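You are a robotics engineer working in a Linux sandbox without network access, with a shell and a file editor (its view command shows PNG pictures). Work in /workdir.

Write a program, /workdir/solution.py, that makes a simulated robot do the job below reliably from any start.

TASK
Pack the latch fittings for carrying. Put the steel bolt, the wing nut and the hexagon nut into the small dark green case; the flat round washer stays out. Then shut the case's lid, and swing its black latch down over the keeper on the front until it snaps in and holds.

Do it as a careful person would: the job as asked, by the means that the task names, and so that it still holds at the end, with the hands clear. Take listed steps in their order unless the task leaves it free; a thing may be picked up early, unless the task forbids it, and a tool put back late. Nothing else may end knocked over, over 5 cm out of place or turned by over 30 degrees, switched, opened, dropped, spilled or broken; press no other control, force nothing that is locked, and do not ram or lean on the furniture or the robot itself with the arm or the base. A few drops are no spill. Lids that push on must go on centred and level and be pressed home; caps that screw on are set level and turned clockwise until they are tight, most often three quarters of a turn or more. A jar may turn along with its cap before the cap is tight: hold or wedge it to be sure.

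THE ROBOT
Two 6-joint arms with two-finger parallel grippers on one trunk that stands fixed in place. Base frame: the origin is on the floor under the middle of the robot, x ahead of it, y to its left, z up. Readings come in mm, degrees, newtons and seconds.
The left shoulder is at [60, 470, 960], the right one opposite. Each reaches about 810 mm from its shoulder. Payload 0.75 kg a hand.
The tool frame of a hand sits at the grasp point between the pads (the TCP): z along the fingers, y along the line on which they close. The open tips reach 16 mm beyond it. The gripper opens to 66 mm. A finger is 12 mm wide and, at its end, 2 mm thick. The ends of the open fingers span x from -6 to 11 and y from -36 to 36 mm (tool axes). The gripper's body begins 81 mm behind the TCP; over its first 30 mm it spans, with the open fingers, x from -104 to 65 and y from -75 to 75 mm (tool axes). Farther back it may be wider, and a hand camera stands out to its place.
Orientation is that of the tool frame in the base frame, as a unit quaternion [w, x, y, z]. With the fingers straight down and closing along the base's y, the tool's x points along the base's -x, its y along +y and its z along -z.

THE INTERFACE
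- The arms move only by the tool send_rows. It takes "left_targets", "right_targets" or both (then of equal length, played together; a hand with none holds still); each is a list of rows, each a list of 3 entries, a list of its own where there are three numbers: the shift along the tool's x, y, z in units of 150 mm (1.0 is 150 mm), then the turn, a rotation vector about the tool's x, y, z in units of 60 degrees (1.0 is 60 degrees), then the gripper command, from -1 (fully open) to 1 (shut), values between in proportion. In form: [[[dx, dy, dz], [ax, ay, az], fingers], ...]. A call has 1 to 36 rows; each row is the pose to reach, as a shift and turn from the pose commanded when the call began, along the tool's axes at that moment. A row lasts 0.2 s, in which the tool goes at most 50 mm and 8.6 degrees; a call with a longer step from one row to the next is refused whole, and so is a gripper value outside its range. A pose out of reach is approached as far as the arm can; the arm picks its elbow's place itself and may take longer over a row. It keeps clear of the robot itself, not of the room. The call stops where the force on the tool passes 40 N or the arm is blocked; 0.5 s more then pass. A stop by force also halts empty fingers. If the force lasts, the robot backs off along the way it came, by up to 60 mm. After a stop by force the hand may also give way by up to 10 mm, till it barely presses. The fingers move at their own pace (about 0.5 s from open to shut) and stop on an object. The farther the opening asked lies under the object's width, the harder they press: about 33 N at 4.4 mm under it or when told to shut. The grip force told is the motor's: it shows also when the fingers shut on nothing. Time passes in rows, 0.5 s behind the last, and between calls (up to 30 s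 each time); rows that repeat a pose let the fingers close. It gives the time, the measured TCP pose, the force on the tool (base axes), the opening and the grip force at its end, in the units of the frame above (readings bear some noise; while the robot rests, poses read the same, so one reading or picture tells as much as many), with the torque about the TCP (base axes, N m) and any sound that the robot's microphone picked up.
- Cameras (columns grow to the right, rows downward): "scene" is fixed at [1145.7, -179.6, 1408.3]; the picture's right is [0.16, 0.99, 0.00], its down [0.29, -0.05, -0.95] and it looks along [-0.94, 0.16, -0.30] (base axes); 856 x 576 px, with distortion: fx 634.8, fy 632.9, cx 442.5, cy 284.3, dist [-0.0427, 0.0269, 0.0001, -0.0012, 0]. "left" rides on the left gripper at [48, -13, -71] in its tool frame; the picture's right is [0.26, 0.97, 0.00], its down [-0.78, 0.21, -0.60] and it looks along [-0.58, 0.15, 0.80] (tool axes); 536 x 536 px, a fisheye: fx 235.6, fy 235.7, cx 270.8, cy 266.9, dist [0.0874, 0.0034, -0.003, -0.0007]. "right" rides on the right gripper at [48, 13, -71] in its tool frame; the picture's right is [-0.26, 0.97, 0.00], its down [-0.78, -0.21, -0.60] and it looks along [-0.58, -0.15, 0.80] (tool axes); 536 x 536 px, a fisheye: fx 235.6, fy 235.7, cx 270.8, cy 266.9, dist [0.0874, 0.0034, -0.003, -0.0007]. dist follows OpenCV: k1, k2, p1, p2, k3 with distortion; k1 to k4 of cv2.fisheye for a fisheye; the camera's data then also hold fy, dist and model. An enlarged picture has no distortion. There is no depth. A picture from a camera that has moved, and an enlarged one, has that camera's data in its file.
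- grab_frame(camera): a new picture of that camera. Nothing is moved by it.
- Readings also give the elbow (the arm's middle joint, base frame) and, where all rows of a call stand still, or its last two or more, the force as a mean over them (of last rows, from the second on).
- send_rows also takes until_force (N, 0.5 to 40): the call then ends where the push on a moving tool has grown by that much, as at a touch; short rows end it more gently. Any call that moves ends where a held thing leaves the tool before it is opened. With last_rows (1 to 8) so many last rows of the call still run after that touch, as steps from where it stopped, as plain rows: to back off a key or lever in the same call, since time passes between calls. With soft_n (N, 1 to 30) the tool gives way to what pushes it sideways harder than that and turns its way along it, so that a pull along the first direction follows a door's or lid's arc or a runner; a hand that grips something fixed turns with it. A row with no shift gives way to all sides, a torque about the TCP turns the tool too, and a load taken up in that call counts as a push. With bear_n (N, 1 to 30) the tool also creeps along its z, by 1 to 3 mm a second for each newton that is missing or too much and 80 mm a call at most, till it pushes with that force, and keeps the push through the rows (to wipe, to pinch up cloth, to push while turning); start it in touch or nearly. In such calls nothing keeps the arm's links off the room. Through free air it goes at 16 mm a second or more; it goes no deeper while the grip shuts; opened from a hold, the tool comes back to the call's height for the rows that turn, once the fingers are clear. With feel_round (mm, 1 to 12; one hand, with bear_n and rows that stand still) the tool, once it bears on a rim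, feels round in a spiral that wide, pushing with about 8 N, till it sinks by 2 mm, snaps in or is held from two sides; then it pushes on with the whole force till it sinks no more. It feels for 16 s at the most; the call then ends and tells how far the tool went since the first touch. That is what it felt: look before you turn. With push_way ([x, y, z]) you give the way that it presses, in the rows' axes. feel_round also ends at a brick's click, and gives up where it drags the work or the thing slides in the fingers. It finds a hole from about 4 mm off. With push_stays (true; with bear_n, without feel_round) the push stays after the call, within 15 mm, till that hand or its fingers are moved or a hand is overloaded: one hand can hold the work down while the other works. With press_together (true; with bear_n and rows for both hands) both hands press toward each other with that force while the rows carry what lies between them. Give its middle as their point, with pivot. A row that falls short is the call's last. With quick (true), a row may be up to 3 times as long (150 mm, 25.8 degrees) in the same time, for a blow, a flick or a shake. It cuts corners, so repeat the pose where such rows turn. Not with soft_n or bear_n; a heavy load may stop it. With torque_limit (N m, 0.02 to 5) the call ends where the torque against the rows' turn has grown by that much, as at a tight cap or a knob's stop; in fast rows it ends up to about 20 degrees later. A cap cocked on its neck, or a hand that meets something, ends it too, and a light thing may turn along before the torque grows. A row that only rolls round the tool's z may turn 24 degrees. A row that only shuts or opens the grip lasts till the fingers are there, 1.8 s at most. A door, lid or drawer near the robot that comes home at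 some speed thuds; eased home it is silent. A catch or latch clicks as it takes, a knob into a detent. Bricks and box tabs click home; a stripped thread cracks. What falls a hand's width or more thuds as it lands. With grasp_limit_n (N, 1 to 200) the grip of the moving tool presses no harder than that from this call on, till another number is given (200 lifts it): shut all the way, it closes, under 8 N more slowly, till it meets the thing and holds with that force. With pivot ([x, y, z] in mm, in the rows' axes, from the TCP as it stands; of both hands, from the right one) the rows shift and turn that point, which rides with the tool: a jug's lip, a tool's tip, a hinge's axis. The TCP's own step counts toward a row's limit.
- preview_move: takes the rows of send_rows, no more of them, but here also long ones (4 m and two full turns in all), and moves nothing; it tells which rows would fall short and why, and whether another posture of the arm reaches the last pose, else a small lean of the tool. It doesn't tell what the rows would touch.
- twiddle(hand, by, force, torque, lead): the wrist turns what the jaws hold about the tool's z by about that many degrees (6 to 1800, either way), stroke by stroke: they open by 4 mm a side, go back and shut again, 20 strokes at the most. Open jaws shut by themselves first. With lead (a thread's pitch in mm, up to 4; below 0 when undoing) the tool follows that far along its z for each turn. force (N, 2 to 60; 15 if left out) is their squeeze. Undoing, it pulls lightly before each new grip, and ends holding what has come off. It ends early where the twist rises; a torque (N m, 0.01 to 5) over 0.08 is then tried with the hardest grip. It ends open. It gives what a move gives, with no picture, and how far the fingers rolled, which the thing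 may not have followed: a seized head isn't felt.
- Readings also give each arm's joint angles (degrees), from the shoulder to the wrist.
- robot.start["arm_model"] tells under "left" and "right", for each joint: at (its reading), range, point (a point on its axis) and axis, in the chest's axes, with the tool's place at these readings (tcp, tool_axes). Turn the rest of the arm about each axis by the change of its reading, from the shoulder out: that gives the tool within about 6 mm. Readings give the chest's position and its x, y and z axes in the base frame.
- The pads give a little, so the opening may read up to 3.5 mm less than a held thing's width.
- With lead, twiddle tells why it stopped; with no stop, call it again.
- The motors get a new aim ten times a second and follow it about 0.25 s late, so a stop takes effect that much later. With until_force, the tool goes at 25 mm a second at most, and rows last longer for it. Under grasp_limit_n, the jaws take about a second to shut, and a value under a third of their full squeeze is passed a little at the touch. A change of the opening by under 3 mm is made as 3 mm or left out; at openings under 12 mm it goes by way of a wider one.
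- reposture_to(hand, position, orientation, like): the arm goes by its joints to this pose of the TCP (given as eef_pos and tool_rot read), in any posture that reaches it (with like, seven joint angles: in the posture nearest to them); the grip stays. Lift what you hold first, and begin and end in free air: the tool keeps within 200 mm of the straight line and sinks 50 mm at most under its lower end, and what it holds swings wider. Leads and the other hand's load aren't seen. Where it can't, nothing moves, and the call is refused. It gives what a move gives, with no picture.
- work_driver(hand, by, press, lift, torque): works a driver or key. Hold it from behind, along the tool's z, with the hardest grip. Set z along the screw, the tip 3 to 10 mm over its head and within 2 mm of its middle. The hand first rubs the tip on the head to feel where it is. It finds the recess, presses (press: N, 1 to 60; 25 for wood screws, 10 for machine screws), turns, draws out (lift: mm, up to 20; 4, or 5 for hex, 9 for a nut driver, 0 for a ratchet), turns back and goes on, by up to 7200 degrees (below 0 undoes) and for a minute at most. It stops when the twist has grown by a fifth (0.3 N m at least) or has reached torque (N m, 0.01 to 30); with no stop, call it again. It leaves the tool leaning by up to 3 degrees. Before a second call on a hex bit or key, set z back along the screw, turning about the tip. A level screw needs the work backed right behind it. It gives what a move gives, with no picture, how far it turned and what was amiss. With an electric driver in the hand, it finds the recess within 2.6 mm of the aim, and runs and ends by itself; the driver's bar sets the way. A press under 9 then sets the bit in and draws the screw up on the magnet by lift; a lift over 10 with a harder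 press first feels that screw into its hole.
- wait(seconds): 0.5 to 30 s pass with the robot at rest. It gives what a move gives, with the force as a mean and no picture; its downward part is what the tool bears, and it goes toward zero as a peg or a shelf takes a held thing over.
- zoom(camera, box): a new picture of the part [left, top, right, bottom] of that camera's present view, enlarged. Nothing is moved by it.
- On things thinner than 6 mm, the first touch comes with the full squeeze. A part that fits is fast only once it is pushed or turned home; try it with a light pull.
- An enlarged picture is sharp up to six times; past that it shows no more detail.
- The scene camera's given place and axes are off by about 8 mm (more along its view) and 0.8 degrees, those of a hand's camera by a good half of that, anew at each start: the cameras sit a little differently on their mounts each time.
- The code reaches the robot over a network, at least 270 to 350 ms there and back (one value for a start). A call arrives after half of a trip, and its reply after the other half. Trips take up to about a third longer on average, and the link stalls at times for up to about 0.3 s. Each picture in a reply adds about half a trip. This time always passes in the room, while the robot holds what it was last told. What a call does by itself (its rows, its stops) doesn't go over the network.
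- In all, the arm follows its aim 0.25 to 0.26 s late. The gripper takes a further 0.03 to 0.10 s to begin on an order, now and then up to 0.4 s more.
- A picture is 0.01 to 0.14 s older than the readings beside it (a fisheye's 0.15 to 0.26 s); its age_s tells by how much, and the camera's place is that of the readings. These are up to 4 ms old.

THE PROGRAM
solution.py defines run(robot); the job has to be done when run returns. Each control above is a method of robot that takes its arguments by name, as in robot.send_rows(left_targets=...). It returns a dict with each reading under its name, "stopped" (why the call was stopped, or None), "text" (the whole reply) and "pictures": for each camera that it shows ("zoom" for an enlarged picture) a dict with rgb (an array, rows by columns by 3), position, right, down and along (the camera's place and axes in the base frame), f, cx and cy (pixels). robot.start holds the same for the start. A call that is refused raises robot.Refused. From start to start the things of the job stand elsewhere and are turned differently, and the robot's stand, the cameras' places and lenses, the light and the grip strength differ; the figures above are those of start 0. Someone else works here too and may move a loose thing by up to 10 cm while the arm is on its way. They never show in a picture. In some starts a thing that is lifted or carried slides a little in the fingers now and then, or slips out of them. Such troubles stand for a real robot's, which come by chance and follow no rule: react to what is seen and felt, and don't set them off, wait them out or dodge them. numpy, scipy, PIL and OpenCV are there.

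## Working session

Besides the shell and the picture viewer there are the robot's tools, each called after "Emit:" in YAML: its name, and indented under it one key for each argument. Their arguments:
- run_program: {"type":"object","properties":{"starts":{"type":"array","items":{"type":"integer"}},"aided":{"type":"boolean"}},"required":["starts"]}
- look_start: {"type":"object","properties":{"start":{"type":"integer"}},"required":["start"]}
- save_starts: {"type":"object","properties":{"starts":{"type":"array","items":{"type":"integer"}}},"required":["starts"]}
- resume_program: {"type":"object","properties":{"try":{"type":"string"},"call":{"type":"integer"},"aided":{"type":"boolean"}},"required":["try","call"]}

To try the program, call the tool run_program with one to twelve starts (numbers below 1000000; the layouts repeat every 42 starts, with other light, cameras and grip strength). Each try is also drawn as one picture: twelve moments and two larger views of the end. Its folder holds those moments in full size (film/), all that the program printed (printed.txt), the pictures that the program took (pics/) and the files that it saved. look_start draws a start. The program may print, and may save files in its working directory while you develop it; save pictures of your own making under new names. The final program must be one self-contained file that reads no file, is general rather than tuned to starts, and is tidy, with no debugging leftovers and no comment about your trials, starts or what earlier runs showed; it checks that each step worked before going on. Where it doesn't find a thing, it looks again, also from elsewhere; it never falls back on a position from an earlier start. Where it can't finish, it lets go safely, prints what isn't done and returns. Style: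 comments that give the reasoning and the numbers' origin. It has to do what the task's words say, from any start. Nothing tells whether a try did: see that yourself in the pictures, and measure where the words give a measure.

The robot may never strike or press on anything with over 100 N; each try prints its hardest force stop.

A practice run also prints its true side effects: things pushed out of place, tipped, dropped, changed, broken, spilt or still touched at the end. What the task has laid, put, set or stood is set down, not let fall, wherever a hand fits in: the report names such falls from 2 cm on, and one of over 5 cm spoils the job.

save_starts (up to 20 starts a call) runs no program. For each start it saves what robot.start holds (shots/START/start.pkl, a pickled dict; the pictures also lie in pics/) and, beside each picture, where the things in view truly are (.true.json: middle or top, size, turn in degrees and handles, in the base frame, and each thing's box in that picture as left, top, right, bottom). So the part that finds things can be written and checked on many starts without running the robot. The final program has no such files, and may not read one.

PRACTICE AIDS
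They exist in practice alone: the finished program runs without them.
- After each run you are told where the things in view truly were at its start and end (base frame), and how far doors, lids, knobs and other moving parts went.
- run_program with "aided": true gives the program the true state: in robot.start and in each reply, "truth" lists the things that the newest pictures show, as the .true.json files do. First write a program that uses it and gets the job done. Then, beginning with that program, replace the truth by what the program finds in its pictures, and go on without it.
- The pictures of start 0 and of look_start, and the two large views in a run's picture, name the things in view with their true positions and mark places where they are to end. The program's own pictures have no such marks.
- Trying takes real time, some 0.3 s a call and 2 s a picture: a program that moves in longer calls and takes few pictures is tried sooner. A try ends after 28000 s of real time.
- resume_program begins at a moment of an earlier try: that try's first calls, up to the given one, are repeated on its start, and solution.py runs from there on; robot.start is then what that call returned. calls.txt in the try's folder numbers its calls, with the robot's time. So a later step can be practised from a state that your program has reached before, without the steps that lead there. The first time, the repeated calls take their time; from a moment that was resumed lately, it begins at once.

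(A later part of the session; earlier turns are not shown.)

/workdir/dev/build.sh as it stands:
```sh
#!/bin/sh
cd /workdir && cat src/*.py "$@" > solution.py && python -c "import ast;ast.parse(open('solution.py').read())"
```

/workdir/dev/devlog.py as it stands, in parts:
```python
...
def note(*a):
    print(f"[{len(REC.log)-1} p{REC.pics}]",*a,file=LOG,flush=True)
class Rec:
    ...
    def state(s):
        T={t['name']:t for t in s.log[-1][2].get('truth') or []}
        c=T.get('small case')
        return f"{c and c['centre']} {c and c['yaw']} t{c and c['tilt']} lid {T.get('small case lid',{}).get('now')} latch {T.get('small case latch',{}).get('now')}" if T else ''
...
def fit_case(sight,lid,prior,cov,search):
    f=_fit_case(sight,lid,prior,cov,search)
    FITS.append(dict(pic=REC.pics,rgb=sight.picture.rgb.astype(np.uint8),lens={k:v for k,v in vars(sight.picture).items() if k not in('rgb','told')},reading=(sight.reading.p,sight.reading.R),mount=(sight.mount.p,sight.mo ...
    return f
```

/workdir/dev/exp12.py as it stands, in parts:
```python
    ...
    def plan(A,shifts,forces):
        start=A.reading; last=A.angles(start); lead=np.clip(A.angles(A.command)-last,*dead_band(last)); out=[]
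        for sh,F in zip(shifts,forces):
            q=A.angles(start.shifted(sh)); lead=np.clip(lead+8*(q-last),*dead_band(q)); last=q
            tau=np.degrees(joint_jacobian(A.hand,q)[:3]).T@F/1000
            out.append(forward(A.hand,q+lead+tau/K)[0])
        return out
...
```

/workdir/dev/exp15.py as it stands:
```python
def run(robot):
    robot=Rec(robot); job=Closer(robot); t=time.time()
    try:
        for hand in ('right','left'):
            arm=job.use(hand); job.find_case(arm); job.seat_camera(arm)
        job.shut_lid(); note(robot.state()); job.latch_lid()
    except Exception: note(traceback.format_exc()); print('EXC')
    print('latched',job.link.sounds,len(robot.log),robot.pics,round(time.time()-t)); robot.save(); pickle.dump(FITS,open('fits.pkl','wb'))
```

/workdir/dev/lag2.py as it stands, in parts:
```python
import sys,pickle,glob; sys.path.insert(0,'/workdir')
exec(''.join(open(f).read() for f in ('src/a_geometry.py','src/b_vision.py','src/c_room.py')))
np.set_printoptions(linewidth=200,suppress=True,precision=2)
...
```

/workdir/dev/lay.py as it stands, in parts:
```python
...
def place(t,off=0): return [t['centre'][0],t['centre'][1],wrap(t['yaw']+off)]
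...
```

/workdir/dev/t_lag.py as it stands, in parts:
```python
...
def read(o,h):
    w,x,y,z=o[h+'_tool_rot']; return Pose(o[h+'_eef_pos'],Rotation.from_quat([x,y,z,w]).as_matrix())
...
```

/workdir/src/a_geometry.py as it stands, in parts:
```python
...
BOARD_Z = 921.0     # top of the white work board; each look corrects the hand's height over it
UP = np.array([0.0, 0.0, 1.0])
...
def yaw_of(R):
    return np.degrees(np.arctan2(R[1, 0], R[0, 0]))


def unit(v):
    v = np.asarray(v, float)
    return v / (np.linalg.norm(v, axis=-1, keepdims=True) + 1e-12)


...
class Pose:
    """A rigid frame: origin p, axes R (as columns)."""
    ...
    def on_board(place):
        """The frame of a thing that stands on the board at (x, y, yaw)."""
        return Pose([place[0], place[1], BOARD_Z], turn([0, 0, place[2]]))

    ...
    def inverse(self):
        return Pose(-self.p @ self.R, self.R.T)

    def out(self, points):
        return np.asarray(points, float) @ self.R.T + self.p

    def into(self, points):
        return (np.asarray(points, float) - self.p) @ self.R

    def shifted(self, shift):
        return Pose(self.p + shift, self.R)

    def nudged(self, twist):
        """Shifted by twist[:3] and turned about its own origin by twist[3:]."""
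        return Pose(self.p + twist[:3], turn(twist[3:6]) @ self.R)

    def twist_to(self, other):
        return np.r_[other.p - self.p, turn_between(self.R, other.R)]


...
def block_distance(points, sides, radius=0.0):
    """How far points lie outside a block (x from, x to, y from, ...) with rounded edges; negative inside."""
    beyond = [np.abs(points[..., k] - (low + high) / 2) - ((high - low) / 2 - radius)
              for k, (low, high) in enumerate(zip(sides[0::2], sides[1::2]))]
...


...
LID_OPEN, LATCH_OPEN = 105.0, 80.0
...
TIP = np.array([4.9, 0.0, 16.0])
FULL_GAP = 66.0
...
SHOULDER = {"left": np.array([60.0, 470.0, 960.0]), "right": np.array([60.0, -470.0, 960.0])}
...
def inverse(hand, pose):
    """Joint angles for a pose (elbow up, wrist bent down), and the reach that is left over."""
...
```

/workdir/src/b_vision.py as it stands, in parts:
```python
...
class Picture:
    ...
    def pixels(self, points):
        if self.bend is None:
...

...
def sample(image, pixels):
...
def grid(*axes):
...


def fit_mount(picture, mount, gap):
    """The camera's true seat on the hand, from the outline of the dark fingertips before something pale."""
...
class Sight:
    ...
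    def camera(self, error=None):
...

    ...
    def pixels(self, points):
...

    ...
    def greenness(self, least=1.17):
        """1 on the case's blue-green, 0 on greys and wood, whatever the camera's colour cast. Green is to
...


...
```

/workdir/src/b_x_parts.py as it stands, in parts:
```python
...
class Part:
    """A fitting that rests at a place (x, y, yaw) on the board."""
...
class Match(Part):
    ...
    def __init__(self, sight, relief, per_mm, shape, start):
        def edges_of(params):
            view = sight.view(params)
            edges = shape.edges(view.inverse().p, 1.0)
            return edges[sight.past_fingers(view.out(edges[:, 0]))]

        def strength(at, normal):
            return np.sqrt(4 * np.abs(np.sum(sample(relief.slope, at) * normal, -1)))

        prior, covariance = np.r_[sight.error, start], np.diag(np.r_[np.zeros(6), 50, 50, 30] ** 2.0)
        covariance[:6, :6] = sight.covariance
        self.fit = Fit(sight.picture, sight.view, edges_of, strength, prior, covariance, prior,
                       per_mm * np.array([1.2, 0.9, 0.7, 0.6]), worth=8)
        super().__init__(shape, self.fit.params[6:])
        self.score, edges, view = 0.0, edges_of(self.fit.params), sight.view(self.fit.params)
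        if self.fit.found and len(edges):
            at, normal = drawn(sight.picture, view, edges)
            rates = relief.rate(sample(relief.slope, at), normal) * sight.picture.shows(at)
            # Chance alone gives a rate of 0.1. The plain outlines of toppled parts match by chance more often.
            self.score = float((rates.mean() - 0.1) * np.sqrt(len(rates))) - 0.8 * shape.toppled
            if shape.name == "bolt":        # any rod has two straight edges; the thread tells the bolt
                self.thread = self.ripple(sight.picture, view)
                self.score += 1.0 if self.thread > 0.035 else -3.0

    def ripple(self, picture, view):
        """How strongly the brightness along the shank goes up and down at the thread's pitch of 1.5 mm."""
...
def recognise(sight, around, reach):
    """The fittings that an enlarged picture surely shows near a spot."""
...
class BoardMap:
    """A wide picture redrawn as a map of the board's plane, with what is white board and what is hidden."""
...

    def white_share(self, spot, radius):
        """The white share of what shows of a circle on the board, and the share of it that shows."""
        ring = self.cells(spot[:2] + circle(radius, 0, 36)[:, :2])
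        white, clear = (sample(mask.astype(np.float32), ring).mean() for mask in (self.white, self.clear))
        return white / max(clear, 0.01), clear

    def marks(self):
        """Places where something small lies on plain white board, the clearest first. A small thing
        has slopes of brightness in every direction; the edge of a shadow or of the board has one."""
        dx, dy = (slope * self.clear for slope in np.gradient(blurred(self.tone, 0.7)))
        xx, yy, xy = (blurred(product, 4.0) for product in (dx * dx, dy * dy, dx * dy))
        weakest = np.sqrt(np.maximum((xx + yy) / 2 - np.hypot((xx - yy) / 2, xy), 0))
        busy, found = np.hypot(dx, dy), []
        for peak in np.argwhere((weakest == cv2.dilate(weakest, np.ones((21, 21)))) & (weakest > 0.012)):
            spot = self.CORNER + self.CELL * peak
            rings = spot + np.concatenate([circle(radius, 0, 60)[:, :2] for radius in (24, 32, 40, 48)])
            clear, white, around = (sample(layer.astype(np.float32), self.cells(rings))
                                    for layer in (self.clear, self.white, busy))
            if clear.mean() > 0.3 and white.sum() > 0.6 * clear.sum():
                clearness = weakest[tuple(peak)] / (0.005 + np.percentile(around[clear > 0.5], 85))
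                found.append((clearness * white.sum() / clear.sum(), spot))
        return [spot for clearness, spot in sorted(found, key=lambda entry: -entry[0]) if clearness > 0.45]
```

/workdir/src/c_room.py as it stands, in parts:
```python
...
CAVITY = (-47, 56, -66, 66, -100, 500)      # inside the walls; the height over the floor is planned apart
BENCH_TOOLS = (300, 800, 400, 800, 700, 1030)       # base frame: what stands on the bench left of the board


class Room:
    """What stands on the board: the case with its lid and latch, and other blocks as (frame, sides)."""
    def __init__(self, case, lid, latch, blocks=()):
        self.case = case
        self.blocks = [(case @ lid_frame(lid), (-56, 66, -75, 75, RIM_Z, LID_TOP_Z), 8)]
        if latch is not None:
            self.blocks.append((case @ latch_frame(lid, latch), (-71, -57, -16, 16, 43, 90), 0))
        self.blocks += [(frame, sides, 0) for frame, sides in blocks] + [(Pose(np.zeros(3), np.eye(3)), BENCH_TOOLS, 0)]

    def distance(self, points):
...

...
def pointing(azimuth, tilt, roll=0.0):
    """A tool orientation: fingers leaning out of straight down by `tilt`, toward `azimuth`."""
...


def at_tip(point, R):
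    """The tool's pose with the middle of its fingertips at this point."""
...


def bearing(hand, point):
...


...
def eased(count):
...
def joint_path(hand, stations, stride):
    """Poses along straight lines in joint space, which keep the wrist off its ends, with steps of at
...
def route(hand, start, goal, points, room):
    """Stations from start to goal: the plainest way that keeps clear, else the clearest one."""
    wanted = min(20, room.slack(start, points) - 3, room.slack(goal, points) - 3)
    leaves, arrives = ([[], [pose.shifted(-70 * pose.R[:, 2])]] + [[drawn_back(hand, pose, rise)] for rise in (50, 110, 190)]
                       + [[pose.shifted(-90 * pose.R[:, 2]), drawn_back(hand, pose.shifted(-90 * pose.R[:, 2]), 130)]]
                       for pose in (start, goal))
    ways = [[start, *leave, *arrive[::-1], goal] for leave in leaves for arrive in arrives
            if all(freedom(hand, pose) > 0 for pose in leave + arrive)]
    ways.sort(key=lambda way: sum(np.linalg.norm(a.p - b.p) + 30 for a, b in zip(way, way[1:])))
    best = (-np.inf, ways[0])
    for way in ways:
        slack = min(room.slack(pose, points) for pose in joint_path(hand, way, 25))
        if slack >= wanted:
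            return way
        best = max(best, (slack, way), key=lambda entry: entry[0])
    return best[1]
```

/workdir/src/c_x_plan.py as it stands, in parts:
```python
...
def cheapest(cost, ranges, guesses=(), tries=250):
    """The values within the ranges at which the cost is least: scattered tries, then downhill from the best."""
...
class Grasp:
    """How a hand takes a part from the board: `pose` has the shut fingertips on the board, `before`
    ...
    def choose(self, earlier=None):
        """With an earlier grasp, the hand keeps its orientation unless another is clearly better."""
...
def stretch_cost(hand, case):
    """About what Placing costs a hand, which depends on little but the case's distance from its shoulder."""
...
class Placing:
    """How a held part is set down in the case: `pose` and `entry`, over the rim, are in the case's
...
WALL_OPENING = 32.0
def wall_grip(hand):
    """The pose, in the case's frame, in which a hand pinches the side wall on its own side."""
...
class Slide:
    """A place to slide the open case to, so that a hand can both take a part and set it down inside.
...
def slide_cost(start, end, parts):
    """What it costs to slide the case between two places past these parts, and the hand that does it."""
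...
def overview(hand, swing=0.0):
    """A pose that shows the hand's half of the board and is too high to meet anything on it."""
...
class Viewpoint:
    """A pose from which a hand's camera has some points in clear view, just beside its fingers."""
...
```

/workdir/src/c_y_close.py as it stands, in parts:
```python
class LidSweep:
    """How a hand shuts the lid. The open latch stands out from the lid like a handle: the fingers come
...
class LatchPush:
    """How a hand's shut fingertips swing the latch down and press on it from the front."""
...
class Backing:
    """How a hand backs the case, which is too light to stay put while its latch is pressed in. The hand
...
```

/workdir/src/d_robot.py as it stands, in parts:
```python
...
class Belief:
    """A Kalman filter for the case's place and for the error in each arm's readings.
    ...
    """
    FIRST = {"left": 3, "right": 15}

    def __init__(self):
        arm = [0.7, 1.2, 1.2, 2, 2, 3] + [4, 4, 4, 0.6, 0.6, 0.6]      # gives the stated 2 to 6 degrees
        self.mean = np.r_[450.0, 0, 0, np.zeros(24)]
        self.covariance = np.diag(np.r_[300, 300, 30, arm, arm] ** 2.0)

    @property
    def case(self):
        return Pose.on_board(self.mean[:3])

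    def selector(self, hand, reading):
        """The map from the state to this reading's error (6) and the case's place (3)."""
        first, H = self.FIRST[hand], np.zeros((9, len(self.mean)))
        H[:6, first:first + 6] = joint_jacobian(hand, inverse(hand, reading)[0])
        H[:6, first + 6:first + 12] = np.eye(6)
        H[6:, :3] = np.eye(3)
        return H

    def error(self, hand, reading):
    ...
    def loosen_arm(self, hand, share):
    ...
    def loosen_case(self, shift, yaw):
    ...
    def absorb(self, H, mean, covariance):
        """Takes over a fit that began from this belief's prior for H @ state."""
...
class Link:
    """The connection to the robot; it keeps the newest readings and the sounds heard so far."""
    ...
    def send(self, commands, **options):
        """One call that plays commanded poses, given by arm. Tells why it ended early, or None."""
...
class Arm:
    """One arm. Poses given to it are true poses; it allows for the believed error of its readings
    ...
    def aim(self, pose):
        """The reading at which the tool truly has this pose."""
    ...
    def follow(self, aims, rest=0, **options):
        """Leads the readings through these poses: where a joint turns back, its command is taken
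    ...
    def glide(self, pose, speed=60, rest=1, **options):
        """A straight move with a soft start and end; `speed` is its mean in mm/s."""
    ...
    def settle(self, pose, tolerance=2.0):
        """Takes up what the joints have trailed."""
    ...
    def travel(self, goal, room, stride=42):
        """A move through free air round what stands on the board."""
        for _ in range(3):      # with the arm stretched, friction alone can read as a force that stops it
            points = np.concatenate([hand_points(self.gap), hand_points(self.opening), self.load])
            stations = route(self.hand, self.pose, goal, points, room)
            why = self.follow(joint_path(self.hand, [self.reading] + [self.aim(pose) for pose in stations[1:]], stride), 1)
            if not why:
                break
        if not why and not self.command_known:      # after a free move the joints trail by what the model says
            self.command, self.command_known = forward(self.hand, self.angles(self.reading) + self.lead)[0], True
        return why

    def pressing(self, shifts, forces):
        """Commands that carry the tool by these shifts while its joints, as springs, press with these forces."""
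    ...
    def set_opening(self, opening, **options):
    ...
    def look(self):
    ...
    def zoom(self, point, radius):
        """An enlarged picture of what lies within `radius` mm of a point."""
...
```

```bash
cd /workdir && python - <<'E'
p='src/c_room.py'; s=open(p).read()
s=s.replace('''BENCH_TOOLS = (300, 800, 400, 800, 700, 1030)       # base frame: what stands on the bench left of the board
''','''BENCH_TOOLS = (-150, 400, 430, 900, -200, 110)      # from the case's place: the tall things left of the board
''')
s=s.replace(''' + [(Pose(np.zeros(3), np.eye(3)), BENCH_TOOLS, 0)]''','')
s=s.replace('''    wanted = min(20, room.slack(start, points) - 3, room.slack(goal, points) - 3)
''','''    ends = [(pose.p, room.slack(pose, points) - 3) for pose in (start, goal)]

    def spare(pose):        # 25 mm of room is wanted, but less near an end that hasn't as much
        return room.slack(pose, points) - min(25, *(slack + 0.2 * np.linalg.norm(pose.p - p) for p, slack in ends))

''')
s=s.replace('''        slack = min(room.slack(pose, points) for pose in joint_path(hand, way, 25))
        if slack >= wanted:
            return way
        best = max(best, (slack, way), key=lambda entry: entry[0])
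''','''        least = min(map(spare, joint_path(hand, way, 25)))
        if least >= 0:
            return way
        best = max(best, (least, way), key=lambda entry: entry[0])
''')
open(p,'w').write(s)

p='src/d_robot.py'; s=open(p).read()
s=s.replace('''    @property
    def holds(self):
        return len(self.load) > 0 and self.gap > 2.5
''','''    @property
    def dropped(self):
        """Whether the part that the hand should hold has slipped out."""
        return len(self.load) > 0 and self.gap < 2.5
''')
s=s.replace('''            if not why:
                break
        if not why and''','''            if not why or self.dropped:
                break
        if not why and''')
open(p,'w').write(s)

p='src/b_x_parts.py'; s=open(p).read()
a=s.index('    def white_share'); b=s.index('    def marks')
s=s[:a]+s[b:]
s=s.replace('''                self.thread = self.ripple(sight.picture, view)
                self.score += 1.0 if self.thread > 0.035 else -3.0
''','''                self.score += 1.0 if self.ripple(sight.picture, view) > 0.035 else -3.0
''')
open(p,'w').write(s)
E
cat > src/e_job.py <<'E'


# ---------------------------------------------------------------------------
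# The job
# ---------------------------------------------------------------------------

FITTINGS = ("bolt", "wing nut", "nut")      # the largest first, while the case has the most room


class Unfinished(Exception):
    """The job can't go on; the message says why."""


class Bench:
    """What is known about the things on the board, and the ways of looking at them."""

    def __init__(self, robot):
        self.link, self.belief = Link(robot), Belief()
        self.arms = {hand: Arm(self.link, self.belief, hand) for hand in SHOULDER}
        self.at_work = set()                        # the hands that are away from their rest
        self.fixtures = []                          # blocks beside the board, known once the case is found
        self.lid, self.latch = LID_OPEN, LATCH_OPEN
        self.loose, self.packed = {}, {}            # parts by name: on the board, and in the case's frame

    @property
    def case(self):
        return self.belief.case

    @property
    def case_place(self):
        return self.belief.mean[:3].copy()

    @property
    def missing(self):
        return [name for name in FITTINGS if name not in self.loose and name not in self.packed]

    def room(self, but=None):
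        parts = [part.block for part in self.loose.values() if part.name != but]
        return Room(self.case, self.lid, self.latch, parts + self.fixtures)

    def use(self, *hands):
        """The first of these arms; any other goes back to its rest, out of the way."""
        for hand in sorted(self.at_work - set(hands)):
            self.arms[hand].travel(self.arms[hand].home, self.room())
        self.at_work = set(hands)
        return self.arms[hands[0]] if hands else None

    def see_case(self, arm, sight=None, lids=()):
        """Corrects the belief from a picture, and tells whether the case was made out in it. It is
        sought where it should be, then a little beside that and, from far enough off, anywhere, since
        someone may have moved it. Of the angles in `lids`, the one that fits best is taken as the lid's."""
        sight = sight or arm.look()
        self.belief.loosen_case(1, 0.5)
        H = self.belief.selector(arm.hand, arm.reading)
        stages = [(0, 0, 12), (25, 8, 30)] if self.fixtures else []        # mm, degrees, the most surprise
        if sight.camera().p[2] > BOARD_Z + 300:
            stages.append((100, 20, 40))
        for moved, turned, most_surprise in stages:
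            covariance = H @ self.belief.covariance @ H.T + np.diag(np.r_[np.zeros(6), moved, moved, turned] ** 2)
            fits = {lid: fit_case(sight, lid, H @ self.belief.mean, covariance, search=moved > 50) for lid in lids or [self.lid]}
            lid, fit = max(fits.items(), key=lambda entry: entry[1].found if entry[1] else 0)
            note("case", arm.hand, moved, [(k, f.found, f.seen) for k, f in fits.items() if f], fit and fit.found and (round(fit.surprise), fit.params - H @ self.belief.mean))
            # A right fit finds over 60 % of the outline in the picture, a wrong one under 45 %.
            if fit and fit.found >= 60 and fit.share > 0.55 and fit.surprise < most_surprise:
                self.belief.loosen_case(moved, turned)
                self.belief.absorb(H, fit.params, fit.covariance)
                sight.error, sight.covariance, self.lid = fit.params[:6], fit.covariance[:6, :6], lid
                self.fixtures = self.fixtures or [(Pose(self.case.p, np.eye(3)), BENCH_TOOLS)]
                return True
        return False

    def find_case(self, arm, lids=()):
        """Seeks the case from high up, turning the hand if it doesn't show."""
        for swing in (0, -30, 30):
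            arm.travel(overview(arm.hand, swing), self.room())
            if self.see_case(arm, lids=lids):
                return True
        return False

    def check_case(self, arm, lids=()):
        """A look at the case from where the hand is, else from high up."""
        if not self.see_case(arm, lids=lids) and not self.find_case(arm, lids):
            raise Unfinished("the case is no longer to be seen")

    def case_stays(self, arm):
        """A last look before touching the case: whether it still stands where it was."""
        believed = self.case_place
        return self.see_case(arm) and np.linalg.norm(self.case_place - believed) < 10

    def approach(self, arm, pose):
        """Brings a hand to a pose in the case's frame and checks the case's place from there. False if
        the hand has lost its load, or the case has been moved so that what was planned no longer holds."""
        planned = self.case_place
        arm.travel(self.case @ pose, self.room())
        if arm.dropped:
            return False
        self.check_case(arm)
        if np.linalg.norm(self.case_place - planned) > 20:
            return False
        if np.linalg.norm(arm.pose.p - self.case.out(pose.p)) > 30:
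            arm.travel(self.case @ pose, self.room())
        return not arm.dropped and np.linalg.norm(arm.pose.p - self.case.out(pose.p)) < 30

    def seat_camera(self, arm):
        """Learns how the camera sits on the hand, with the fingertips before the board beside the case."""
        fits = []
        for ahead, aside in ((-60, 230), (0, 190), (50, 240)):
            spot = np.array([min(self.case.p[0], 400) + ahead, np.clip(self.case.p[1] + arm.side * aside, -380, 310), BOARD_Z])
            R = pointing(bearing(arm.hand, spot), 15)
            arm.travel(at_tip(spot - 100 * R @ unit(TIP - arm.mount.p), R), self.room())
            sight = arm.look()
            fits.append(fit_mount(sight.picture, arm.mount, arm.gap))
            note("mount", arm.hand, fits[-1].params, fits[-1].found, fits[-1].seen)
            if fits[-1].share > 0.9:
                break
        best = max(fits, key=lambda fit: fit.found)
        if best.share > 0.7:
            arm.mount = arm.mount.nudged(best.params)
            self.belief.loosen_arm(arm.hand, 2)     # what was learnt so far took the camera's error for the arm's
        self.see_case(arm, arm.sight(sight.picture))

    def examine(self, arm, spot):
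        """Enlarges a spot of the board and notes the fittings there. The case's corners can look like
        a nut, so nothing green counts."""
        sight = arm.zoom([*spot[:2], BOARD_Z + 5], 55)
        green = sight.greenness()
        found = [part for part in recognise(sight, spot[:2], 28)
                 if sample(green, sight.pixels(part.frame.out(part.shape.points))).mean() < 0.25]
        note("examine", arm.hand, spot[:2], [(part.name, part.shape.toppled, round(part.score, 1), part.place) for part in found])
        for part in found:
            self.loose[part.name] = part
            self.packed.pop(part.name, None)
        return found

    def scan(self, arm, sight, most=7):
        """Examines the marks on the board that a wide picture shows, until nothing is missing."""
        known = []
        for spot in BoardMap(sight, self.case, self.lid).marks():
            if most == 0 or not self.missing and "washer" in self.loose:
                break
            if all(part.distance(spot) > 15 for part in known + list(self.loose.values())):
                known += self.examine(arm, spot)
                most -= 1

    def view_of(self, points):
        """The better hand's viewpoint for some points in the case's frame."""
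        views = [Viewpoint(hand, arm.mount, self.case.out(points), self.room()) for hand, arm in self.arms.items()]
        return min(views, key=lambda view: view.cost)

    def lookouts(self, thorough):
        """Hands and poses to search from: the overviews, then views of what the case hides."""
        for hand in SHOULDER:
            yield hand, overview(hand)
        if thorough:
            for x, y in ((115, 0), (0, 115), (0, -115), (-110, 0), (170, 130), (170, -130), (230, 0)):
                if (view := self.view_of([[x, y, 5]])).possible:
                    yield view.hand, view.pose
            for hand in SHOULDER:
                for swing in (-35, 35):
                    yield hand, overview(hand, swing)

    def look_from(self, hand, pose):
        arm = self.use(hand)
        arm.opening = FULL_GAP
        arm.travel(pose, self.room())
        sight = arm.look()
        self.see_case(arm, sight)
        return arm, sight

    def search(self, thorough):
        """Looks over the board until no fitting is missing."""
        lookouts = self.lookouts(thorough)
        while self.missing and (lookout := next(lookouts, None)):
            self.scan(*self.look_from(*lookout))

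    def look_inside(self):
        """The fittings that show on the case's floor, by name and in the case's frame."""
        view = self.view_of(grid([-25, 35], [-40, 40], [6]))
        if not view.possible:
            return {}
        arm, _ = self.look_from(view.hand, view.pose)
        found = recognise(arm.zoom(self.case.out([5, 0, 5]), 80), self.case.p[:2], 55)
        places = [self.case.inverse() @ part.frame for part in found]
        note("inside", [(part.name, part.shape.toppled, round(part.score, 1), place.p[:2]) for part, place in zip(found, places)])
        return {part.name: Part(part.shape, [*place.p[:2], yaw_of(place.R)]) for part, place in zip(found, places)
                if part.name in FITTINGS and block_distance(place.p, CAVITY) < 0}

    def survey(self):
        """The first look round, in which each hand also learns its camera's seat."""
        if not any(self.find_case(self.use(hand)) for hand in ("right", "left")):
            raise Unfinished("the case was not found")
        for hand in ("right", "left"):
            self.scan(*self.look_from(hand, overview(hand)))
            self.seat_camera(self.arms[hand])


class Packer(Bench):
    """Puts the fittings into the case."""

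    def __init__(self, robot):
        super().__init__(robot)
        self.slid = np.zeros(3)     # how far the hands have moved the case from where it stood

    def pack_all(self):
        for _ in range(16):
            self.search(thorough=True)
            if not self.waiting:
                self.take_stock()
            if not self.waiting:
                break
            self.pack(self.waiting[0])
        if self.waiting or self.missing:
            raise Unfinished(f"not found: {self.missing}, not taken: {self.waiting}")

    @property
    def waiting(self):
        return [name for name in FITTINGS if name in self.loose]

    def take_stock(self):
        """Checks the case's contents. A fitting that was let go inside but doesn't show may lie against
        another; it counts as packed unless it turns up on the board."""
        released, self.packed = self.packed, self.look_inside()
        self.search(thorough=False)
        self.packed.update({name: released[name] for name in self.missing if name in released})

    def pack(self, name):
        """One attempt. What it changes is noted in `loose` and `packed`."""
        grasp = self.choose_grasp(name)
        grasp = grasp and self.pick(grasp)
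        if grasp:
            arm = self.arms[grasp.hand]
            try:
                self.set_down(arm, grasp)
            finally:
                if len(arm.load):
                    self.give_up(arm, grasp)

    def choose_grasp(self, name):
        """The easier hand's grasp. Where neither hand can well both take the part and reach into the
        case, or the part lies under the open lid, the case is slid to a better place first."""
        for may_slide in (True, False):
            grasps = [Grasp(hand, self.loose[name], self.room(but=name)).choose() for hand in SHOULDER]
            cost, grasp = min(((g.cost + stretch_cost(g.hand, self.case), g) for g in grasps), key=lambda entry: entry[0])
            note("grasp", name, grasp.hand, round(cost, 1), grasp.values, round(grasp.free), round(grasp.slack))
            if not may_slide or cost < 4.2:
                break
            slides = [Slide(g, self.case_place, list(self.loose.values())) for g in grasps if g.free > 0]
            slide = min(slides, key=lambda slide: slide.cost, default=None)
            if not slide or slide.cost > cost - 1:
                break
            if not self.slide(slide.place - self.case_place):
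                return None
        return grasp if grasp.possible else None

    def slide(self, change):
        """Slides the open case by its side wall. Tells whether it got hold of it."""
        arm = self.use(slide_cost(self.case_place, self.case_place + change, self.loose.values())[1])
        grip = wall_grip(arm.hand)
        above = grip.shifted(-55 * grip.R[:, 2])
        arm.opening = WALL_OPENING
        if not self.approach(arm, above):
            return False
        start = self.case_place
        arm.settle(self.case @ above)
        arm.glide(self.case @ grip)
        arm.set_opening(0, grasp_limit_n=15)        # ample for the light case, and kind to its plastic
        note("wall", arm.gap, change, (arm.pose.p - self.case.out(grip.p)))
        held = arm.gap > 1.5 and np.linalg.norm(arm.pose.p - self.case.out(grip.p)) < 15
        if held:
            steps = int(np.linalg.norm(change * [1, 1, 2]) / 7) + 3
            arm.follow([arm.aim(Pose.on_board(start + share * change) @ grip) for share in eased(steps)], rest=1)
            dragged = arm.pose @ grip.inverse()
            self.belief.mean[:3] = [*dragged.p[:2], yaw_of(dragged.R)]
            self.slid += self.case_place - start
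        self.belief.loosen_case(6, 4)
        arm.set_opening(WALL_OPENING, grasp_limit_n=200)
        arm.glide(self.case @ above)
        believed = self.case_place
        self.check_case(arm)
        if held and np.linalg.norm(self.case_place - believed) < 30:      # more would be someone else's doing
            self.slid += self.case_place - believed
        note("slid", self.slid)
        return held

    def restore_case(self):
        """Slides the case back to about where it stood."""
        for _ in range(3):
            if np.linalg.norm(self.slid * [1, 1, 1.5]) < 24:
                return
            start, parts = self.case_place, self.loose.values()

            def cost(off):
                return slide_cost(start, start - self.slid + off, parts)[0] + (np.linalg.norm(off * [1, 1, 2]) / 28) ** 4

            self.slide(cheapest(cost, [(-22, 22), (-22, 22), (-8, 8)], tries=60) - self.slid)

    def look_for(self, arm, part):
        """A close look at a part, where it should be and then round there. None if it is gone."""
        del self.loose[part.name]
        for match in self.examine(arm, part.place):
            if match.name == part.name:
                H = self.belief.selector(arm.hand, arm.reading)[:6]
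                self.belief.absorb(H, match.fit.params[:6], match.fit.covariance[:6, :6])
                return match
        self.scan(arm, arm.look(), most=4)
        return self.loose.get(part.name)

    def pick(self, grasp):
        """Takes a part from the board. Gives the grasp as it was made, or None."""
        arm, name = self.use(grasp.hand), grasp.part.name
        for _ in range(4):
            arm.opening = grasp.opening
            arm.travel(grasp.before, self.room())
            part = self.look_for(arm, grasp.part)
            if not part or np.linalg.norm(part.place[:2] - grasp.part.place[:2]) > 40:
                return None
            grasp = Grasp(arm.hand, part, self.room(but=name)).choose(grasp)
            if not grasp.possible:
                return None
            if np.linalg.norm(arm.pose.twist_to(grasp.before) * [1, 1, 1, 2, 2, 2]) < 25:
                break
        else:
            return None
        arm.opening = grasp.opening
        arm.settle(grasp.before)
        self.touch_down(arm, grasp.pose)
        if abs(grasp.pose.R[2, 1]) > 0.08:      # on a slope the lower fingertip rises as it closes
            arm.set_opening(part.shape.width + 7)
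            self.touch_down(arm, grasp.pose)
        arm.set_opening(0)
        note("gripped", name, arm.gap)
        if arm.gap < 0.45 * part.shape.width:
            arm.set_opening(grasp.opening)
            arm.glide(grasp.before)
            return None
        del self.loose[name]
        arm.load = grasp.held.out(part.shape.points)
        arm.glide(grasp.before)
        return grasp

    @staticmethod
    def touch_down(arm, pose):
        """Lowers the fingertips until the board stops them; the soft arm then presses with a few newtons."""
        for depth in (5, 10, 15):
            arm.glide(pose.shifted(-depth * UP), 45)
            note("  touch", depth, pose.R.T @ (arm.pose.p - pose.p), (arm.pose.p - pose.p)[2].round(1))
            if arm.pose.p[2] > pose.p[2] - depth + 3:
                break

    def set_down(self, arm, grasp):
        """Sets the held part down on the case's floor, if it can."""
        for _ in range(3):
            if arm.dropped:
                return
            placing = Placing(grasp, self.room(), list(self.packed.values()), len(self.packed) < len(FITTINGS) - 1)
            note("placing", round(placing.cost, 1), np.array([placing.free, placing.slack, placing.fall, placing.apart]), placing.rest.place)
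            if not placing.possible:
                return
            if not self.approach(arm, placing.entry):
                continue
            entry, pose = self.case @ placing.entry, self.case @ placing.pose
            arm.settle(entry)
            arm.glide(pose)
            arm.settle(pose, 3)
            note("  down", arm.pose.p - pose.p, arm.gap)
            # A hand that something has stopped higher up would let the part fall too far.
            if arm.dropped or arm.pose.p[2] - pose.p[2] + placing.fall < 42:
                arm.set_opening(max(placing.opening, arm.gap + 8))
                self.packed[grasp.part.name] = placing.rest
                note("packed", grasp.part.name)
            arm.glide(entry)
            if not len(arm.load):
                return

    def give_up(self, arm, grasp):
        """Lays a part back where it was taken. If it has slipped out, looks round for it instead."""
        if not arm.dropped:
            arm.travel(grasp.before, self.room())
        if arm.dropped:
            under = self.case.into(arm.pose.out(TIP))
            note("DROPPED", grasp.part.name, under)
            if block_distance(under, CAVITY) < 0:
                self.packed[grasp.part.name] = Part(grasp.part.shape, [*under[:2], 0])
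            arm.set_opening(grasp.opening)
            self.scan(arm, arm.look(), most=3)
        else:
            self.touch_down(arm, grasp.pose)
            self.loose[grasp.part.name] = grasp.part
            arm.set_opening(grasp.opening)
            arm.glide(grasp.before)
E
cat > src/f_close.py <<'E'


class Closer(Packer):
    """Shuts the case and latches it."""

    @property
    def latched(self):
        return self.lid == 0 and any("click" in sound for sound in self.link.sounds)

    def shut_lid(self):
        for _ in range(5):
            sweep = min((LidSweep(hand, self.case) for hand in SHOULDER), key=lambda sweep: sweep.cost)
            note("sweep", sweep.hand, round(sweep.cost, 1), round(sweep.free), round(sweep.slack), sweep.values)
            if sweep.possible:
                self.sweep_lid(sweep)
            if self.lid == 0:
                return
        raise Unfinished("the lid would not shut")

    def sweep_lid(self, sweep):
        arm = self.use(sweep.hand)
        arm.opening = FULL_GAP
        if not self.approach(arm, sweep.pose(LID_OPEN, 70)):
            return
        before = self.case @ sweep.pose(LID_OPEN, 70)
        arm.glide(self.case @ sweep.pose(LID_OPEN))
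        if not self.case_stays(arm):
            arm.glide(before)
            return
        arm.settle(self.case @ sweep.pose(LID_OPEN), 3)
        arm.set_opening(sweep.OPENING)
        # The lid hangs on the lower finger and lands early; from 22 degrees on it is eased home.
        for angles in (np.arange(LID_OPEN - 2, 21, -3), np.arange(21, -2.5, -1)):
            arm.follow([arm.aim(self.case @ sweep.pose(lid)) for lid in angles])
        arm.glide(self.case @ sweep.pose(-2, 80), 50)
        self.check_case(arm, lids=(0, LID_OPEN))       # by its weight the lid rests at one end or the other

    def latch_lid(self):
        self.link.sounds.clear()
        for _ in range(5):
            plans = [(Backing(hand, self.case), LatchPush(other, self.case))
                     for hand, other in (("left", "right"), ("right", "left"))]
            backing, push = min(plans, key=lambda plan: plan[0].cost + plan[1].cost)
            note("latch", backing.hand, [(round(p.cost, 1), round(p.free), round(p.slack)) for p in (backing, push)])
            if backing.possible and push.possible:
                self.snap(backing, push)
            if self.latched:
                return
        raise Unfinished("the latch did not click")

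    def snap(self, backing, push):
        """One hand backs the case while the other swings the latch down and presses it in."""
        backer, pusher = self.use(backing.hand), self.arms[push.hand]
        backer.opening, pusher.opening = FULL_GAP, 0
        if not self.approach(backer, backing.pose(12, 110)):
            return
        backer.glide(self.case @ backing.pose(12))
        backer.settle(self.case @ backing.pose(5), 3)
        self.use(backing.hand, push.hand)
        if self.approach(pusher, push.pose(LATCH_OPEN, 15).shifted([-50, 0, 15])):
            pusher.glide(self.case @ push.pose(LATCH_OPEN, 8))
            if self.case_stays(pusher):
                # The latch swings freely until its hook meets the keeper, at 6 degrees.
                pusher.settle(self.case @ push.pose(LATCH_OPEN, 4), 3)
                pusher.follow([pusher.aim(self.case @ push.pose(latch)) for latch in np.arange(LATCH_OPEN, 7, -4)], rest=1)
                self.latch = 0
                self.squeeze(pusher, backer)
            pusher.glide(pusher.pose.shifted(self.case.R @ [-45, 0, 10]))
        backer.glide(backer.pose.shifted(12 * self.case.R[:, 0]))
        backer.glide(backer.pose.shifted(self.case.R @ [0, 80 * backer.side, 40]))
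        self.use()

    def squeeze(self, pusher, backer):
        """Presses from both sides, ever harder, until the latch clicks. A catch takes up to 25 N, and of
        the force asked for some three quarters arrive. Both hands creep toward the pusher's side
        meanwhile, which keeps the joints' friction in a known direction and its reading low."""
        inward, aside = self.case.R[:, 0], self.case.R[:, 1] * pusher.side
        forces = np.r_[np.zeros(4), np.linspace(1, 45, 36)]
        shifts = np.outer(0.4 * np.arange(1, len(forces) + 1), aside)
        ramps = {pusher: pusher.pressing(shifts, np.outer(forces + 2, inward)),
                 backer: backer.pressing(shifts, np.outer(0.9 * forces, -inward - 0.2 * UP))}
        span = (backer.pose.p - pusher.pose.p) @ inward
        for done in range(0, len(forces), 4):
            closed_in = span - (backer.pose.p - pusher.pose.p) @ inward
            if self.latched or closed_in > 24:      # hands that close in so far haven't the latch between them
                break
            why = self.link.send({arm: ramp[done:done + 4] for arm, ramp in ramps.items()})
            note("  squeeze", round(forces[done + 3]), *[(self.case.into(a.pose.out(TIP)).round(), np.round(self.link.readings[a.hand + "_ft_force"])) for a in ramps], REC.state())
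            if why:
                return
        # Both let up together, or the one left pressing would shove the case away.
        slack = {arm: arm.command.twist_to(arm.pressing([np.zeros(3)], [np.zeros(3)])[0]) for arm in ramps}
        self.link.send({arm: [arm.command.nudged(share * twist) for share in eased(6)] for arm, twist in slack.items()})
        note("  released", *[(self.case.into(a.pose.out(TIP)).round(), np.round(self.link.readings[a.hand + "_ft_force"])) for a in ramps], REC.state())
E
dev/build.sh dev/devlog.py dev/exp15.py
```

```text
(no output)
```

Emit:
run_program:
  starts: [38,13,9,21]
  aided: true

```text
start 38: the program ran to its end; ended at 265 s after 98 calls; force stops 1, the hardest at 40 N; side effects: bit case was pushed out of place; picture: runs/024_start38/film.png
truly, at the start (base frame, mm): bolt middle [326.0, 214.0, 930.0], turned -55.0 degrees; small case middle [492.0, 83.0, 958.0], turned -99.0 degrees; wing nut middle [324.0, -182.0, 931.0], turned 8.0 degrees; nut middle [443.0, 307.0, 925.0], turned 125.0 degrees; small case lid middle [594.0, 66.0, 1054.0], turned to 105.0 degrees (shut 0.0, open 105.0); small case latch middle [612.0, 63.0, 1139.0], turned to 80.0 degrees (shut 0.0, open 80.0); glue spreader middle [575.0, 655.0, 1021.0], turned -65.0 degrees; used sanding disc middle [535.0, 505.0, 851.0], turned -90.0 degrees; grinder pad middle [535.0, 505.0, 844.0], turned to 0.0 degrees (shut 0.0, open 360.0); cut-off glue bottle middle [575.0, 655.0, 885.0], turned -90.0 degrees
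truly, at the end (base frame, mm): bolt middle [326.0, 214.0, 930.0], turned -55.0 degrees; small case middle [526.0, 44.0, 958.0], turned -73.0 degrees; wing nut middle [324.0, -182.0, 931.0], turned 8.0 degrees; nut middle [443.0, 307.0, 925.0], turned 125.0 degrees; small case lid middle [531.0, 46.0, 1015.0], turned to -0.0 degrees (shut 0.0, open 105.0); small case latch middle [459.0, 23.0, 988.0], turned to 5.8 degrees (shut 0.0, open 80.0); laminated sleeve middle [483.0, 77.0, 835.0], turned -86.0 degrees; washer middle [500.0, -110.0, 922.0], turned -90.0 degrees; used sanding disc middle [535.0, 505.0, 851.0], turned -90.0 degrees; grinder pad middle [535.0, 505.0, 844.0], turned to 0.0 degrees (shut 0.0, open 360.0); angle grinder middle [656.0, 505.0, 786.0], turned -180.0 degrees
truly, parts that move: small case lid turns from 0 (shut) to 105 (open) degrees: 105 at the start, -0 to 105 on the way, -0 at the end; small case latch turns from 0 (shut) to 80 (open) degrees: 80 at the start, 4 to 80 on the way, 5.8 at the end; grinder pad turns from 0 (shut) to 360 (open) degrees: 0 at the start, 0 to 0 on the way, 0 at the end
EXC
latched [] 99 18 473

start 13: the program ran to its end; ended at 142 s after 52 calls; force stops 0; side effects: none; picture: runs/024_start13/film.png
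truly, at the start (base frame, mm): bolt middle [256.0, 72.0, 930.0], turned 147.0 degrees; small case middle [475.0, -212.0, 958.0], turned -92.0 degrees; wing nut middle [242.0, -279.0, 931.0], turned 27.0 degrees; nut middle [352.0, 60.0, 925.0], turned -42.0 degrees; small case lid middle [578.0, -216.0, 1054.0], turned to 105.0 degrees (shut 0.0, open 105.0); small case latch middle [596.0, -217.0, 1139.0], turned to 80.0 degrees (shut 0.0, open 80.0); glue spreader middle [525.0, 405.0, 1021.0], turned -65.0 degrees; washer middle [450.0, -360.0, 922.0], turned -90.0 degrees; cut-off glue bottle middle [525.0, 405.0, 885.0], turned -90.0 degrees; laminate chip middle [340.0, -515.0, 751.0], turned -30.0 degrees; used sanding disc middle [485.0, 255.0, 851.0], turned -90.0 degrees; grinder pad middle [485.0, 255.0, 844.0], turned to 0.0 degrees (shut 0.0, open 360.0); laminate chip middle [440.0, 425.0, 751.0], turned 30.0 degrees; laminate chip middle [425.0, 335.0, 751.0], turned -65.0 degrees; staple gun lever middle [523.0, 742.0, 878.0], turned to -0.0 degrees (shut 0.0, open 24.0)
truly, at the end (base frame, mm): bolt middle [256.0, 72.0, 930.0], turned 147.0 degrees; small case middle [485.0, -205.0, 958.0], turned -95.0 degrees; wing nut middle [242.0, -279.0, 931.0], turned 27.0 degrees; nut middle [352.0, 60.0, 925.0], turned -42.0 degrees; small case lid middle [490.0, -205.0, 1015.0], turned to -0.0 degrees (shut 0.0, open 105.0); small case latch middle [418.0, -199.0, 987.0], turned to -0.0 degrees (shut 0.0, open 80.0); glue spreader middle [525.0, 405.0, 1021.0], turned -65.0 degrees; washer middle [450.0, -360.0, 922.0], turned -90.0 degrees; cut-off glue bottle middle [525.0, 405.0, 885.0], turned -90.0 degrees; laminate chip middle [340.0, -515.0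, 751.0], turned -30.0 degrees; used sanding disc middle [485.0, 255.0, 851.0], turned -90.0 degrees
truly, parts that move: small case lid turns from 0 (shut) to 105 (open) degrees: 105 at the start, -0 to 105 on the way, -0 at the end; small case latch turns from 0 (shut) to 80 (open) degrees: 80 at the start, -0 to 80 on the way, -0 at the end; grinder pad turns from 0 (shut) to 360 (open) degrees: 0 at the start, 0 to 0 on the way, 0 at the end; staple gun lever turns from 0 (shut) to 24 (open) degrees: -0 at the start, -0 to -0 on the way, -0 at the end; grinder switch slides from 0 (shut) to 11 (open) mm: 0 at the start, 0 to 0 on the way, 0 at the end
latched ['click'] 53 14 238

start 9: the program ran to its end; ended at 124 s after 45 calls; force stops 0; side effects: none; picture: runs/024_start9/film.png
truly, at the start (base frame, mm): bolt middle [326.0, 267.0, 930.0], turned -37.0 degrees; small case middle [342.0, 99.0, 958.0], turned -94.0 degrees; wing nut middle [381.0, -109.0, 931.0], turned -75.0 degrees; nut middle [388.0, 219.0, 925.0], turned -155.0 degrees; small case lid middle [445.0, 92.0, 1054.0], turned to 105.0 degrees (shut 0.0, open 105.0); small case latch middle [463.0, 90.0, 1139.0], turned to 80.0 degrees (shut 0.0, open 80.0); glue spreader middle [575.0, 705.0, 1021.0], turned -65.0 degrees; used sanding disc middle [535.0, 555.0, 851.0], turned -90.0 degrees; grinder pad middle [535.0, 555.0, 844.0], turned to 0.0 degrees (shut 0.0, open 360.0)
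truly, at the end (base frame, mm): bolt middle [326.0, 267.0, 930.0], turned -37.0 degrees; small case middle [357.0, 101.0, 958.0], turned -96.0 degrees; wing nut middle [381.0, -109.0, 931.0], turned -75.0 degrees; nut middle [388.0, 219.0, 925.0], turned -155.0 degrees; small case lid middle [362.0, 100.0, 1015.0], turned to -0.0 degrees (shut 0.0, open 105.0); small case latch middle [289.0, 107.0, 987.0], turned to -0.0 degrees (shut 0.0, open 80.0); glue spreader middle [575.0, 705.0, 1021.0], turned -65.0 degrees
truly, parts that move: small case lid turns from 0 (shut) to 105 (open) degrees: 105 at the start, -0 to 105 on the way, -0 at the end; small case latch turns from 0 (shut) to 80 (open) degrees: 80 at the start, -0 to 80 on the way, -0 at the end; grinder pad turns from 0 (shut) to 360 (open) degrees: 0 at the start, 0 to 0 on the way, 0 at the end
latched ['click'] 46 10 227

start 21: the program ran to its end; ended at 140 s after 48 calls; force stops 0; side effects: none; picture: runs/024_start21/film.png
truly, at the start (base frame, mm): bolt middle [466.0, 53.0, 930.0], turned -27.0 degrees; small case middle [527.0, -88.0, 958.0], turned -95.0 degrees; wing nut middle [349.0, -224.0, 931.0], turned 122.0 degrees; nut middle [582.0, 155.0, 925.0], turned 106.0 degrees; small case lid middle [629.0, -97.0, 1054.0], turned to 105.0 degrees (shut 0.0, open 105.0); small case latch middle [648.0, -99.0, 1139.0], turned to 80.0 degrees (shut 0.0, open 80.0); glue spreader middle [625.0, 505.0, 1021.0], turned -65.0 degrees; cut-off glue bottle middle [625.0, 505.0, 885.0], turned -90.0 degrees; used sanding disc middle [585.0, 355.0, 851.0], turned -90.0 degrees; laminate chip middle [440.0, -415.0, 751.0], turned -30.0 degrees; grinder pad middle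 [585.0, 355.0, 844.0], turned to 0.0 degrees (shut 0.0, open 360.0)
truly, at the end (base frame, mm): bolt middle [466.0, 53.0, 930.0], turned -27.0 degrees; small case middle [541.0, -78.0, 958.0], turned -103.0 degrees; wing nut middle [349.0, -224.0, 931.0], turned 122.0 degrees; nut middle [582.0, 155.0, 925.0], turned 106.0 degrees; small case lid middle [545.0, -79.0, 1015.0], turned to -0.0 degrees (shut 0.0, open 105.0); small case latch middle [474.0, -62.0, 987.0], turned to -0.0 degrees (shut 0.0, open 80.0); washer middle [550.0, -260.0, 922.0], turned -90.0 degrees; laminate chip middle [440.0, -415.0, 751.0], turned -30.0 degrees
truly, parts that move: small case lid turns from 0 (shut) to 105 (open) degrees: 105 at the start, -0 to 105 on the way, -0 at the end; small case latch turns from 0 (shut) to 80 (open) degrees: 80 at the start, -0 to 80 on the way, -0 at the end; grinder pad turns from 0 (shut) to 360 (open) degrees: 0 at the start, 0 to 0 on the way, 0 at the end
latched ['click'] 49 12 243
```

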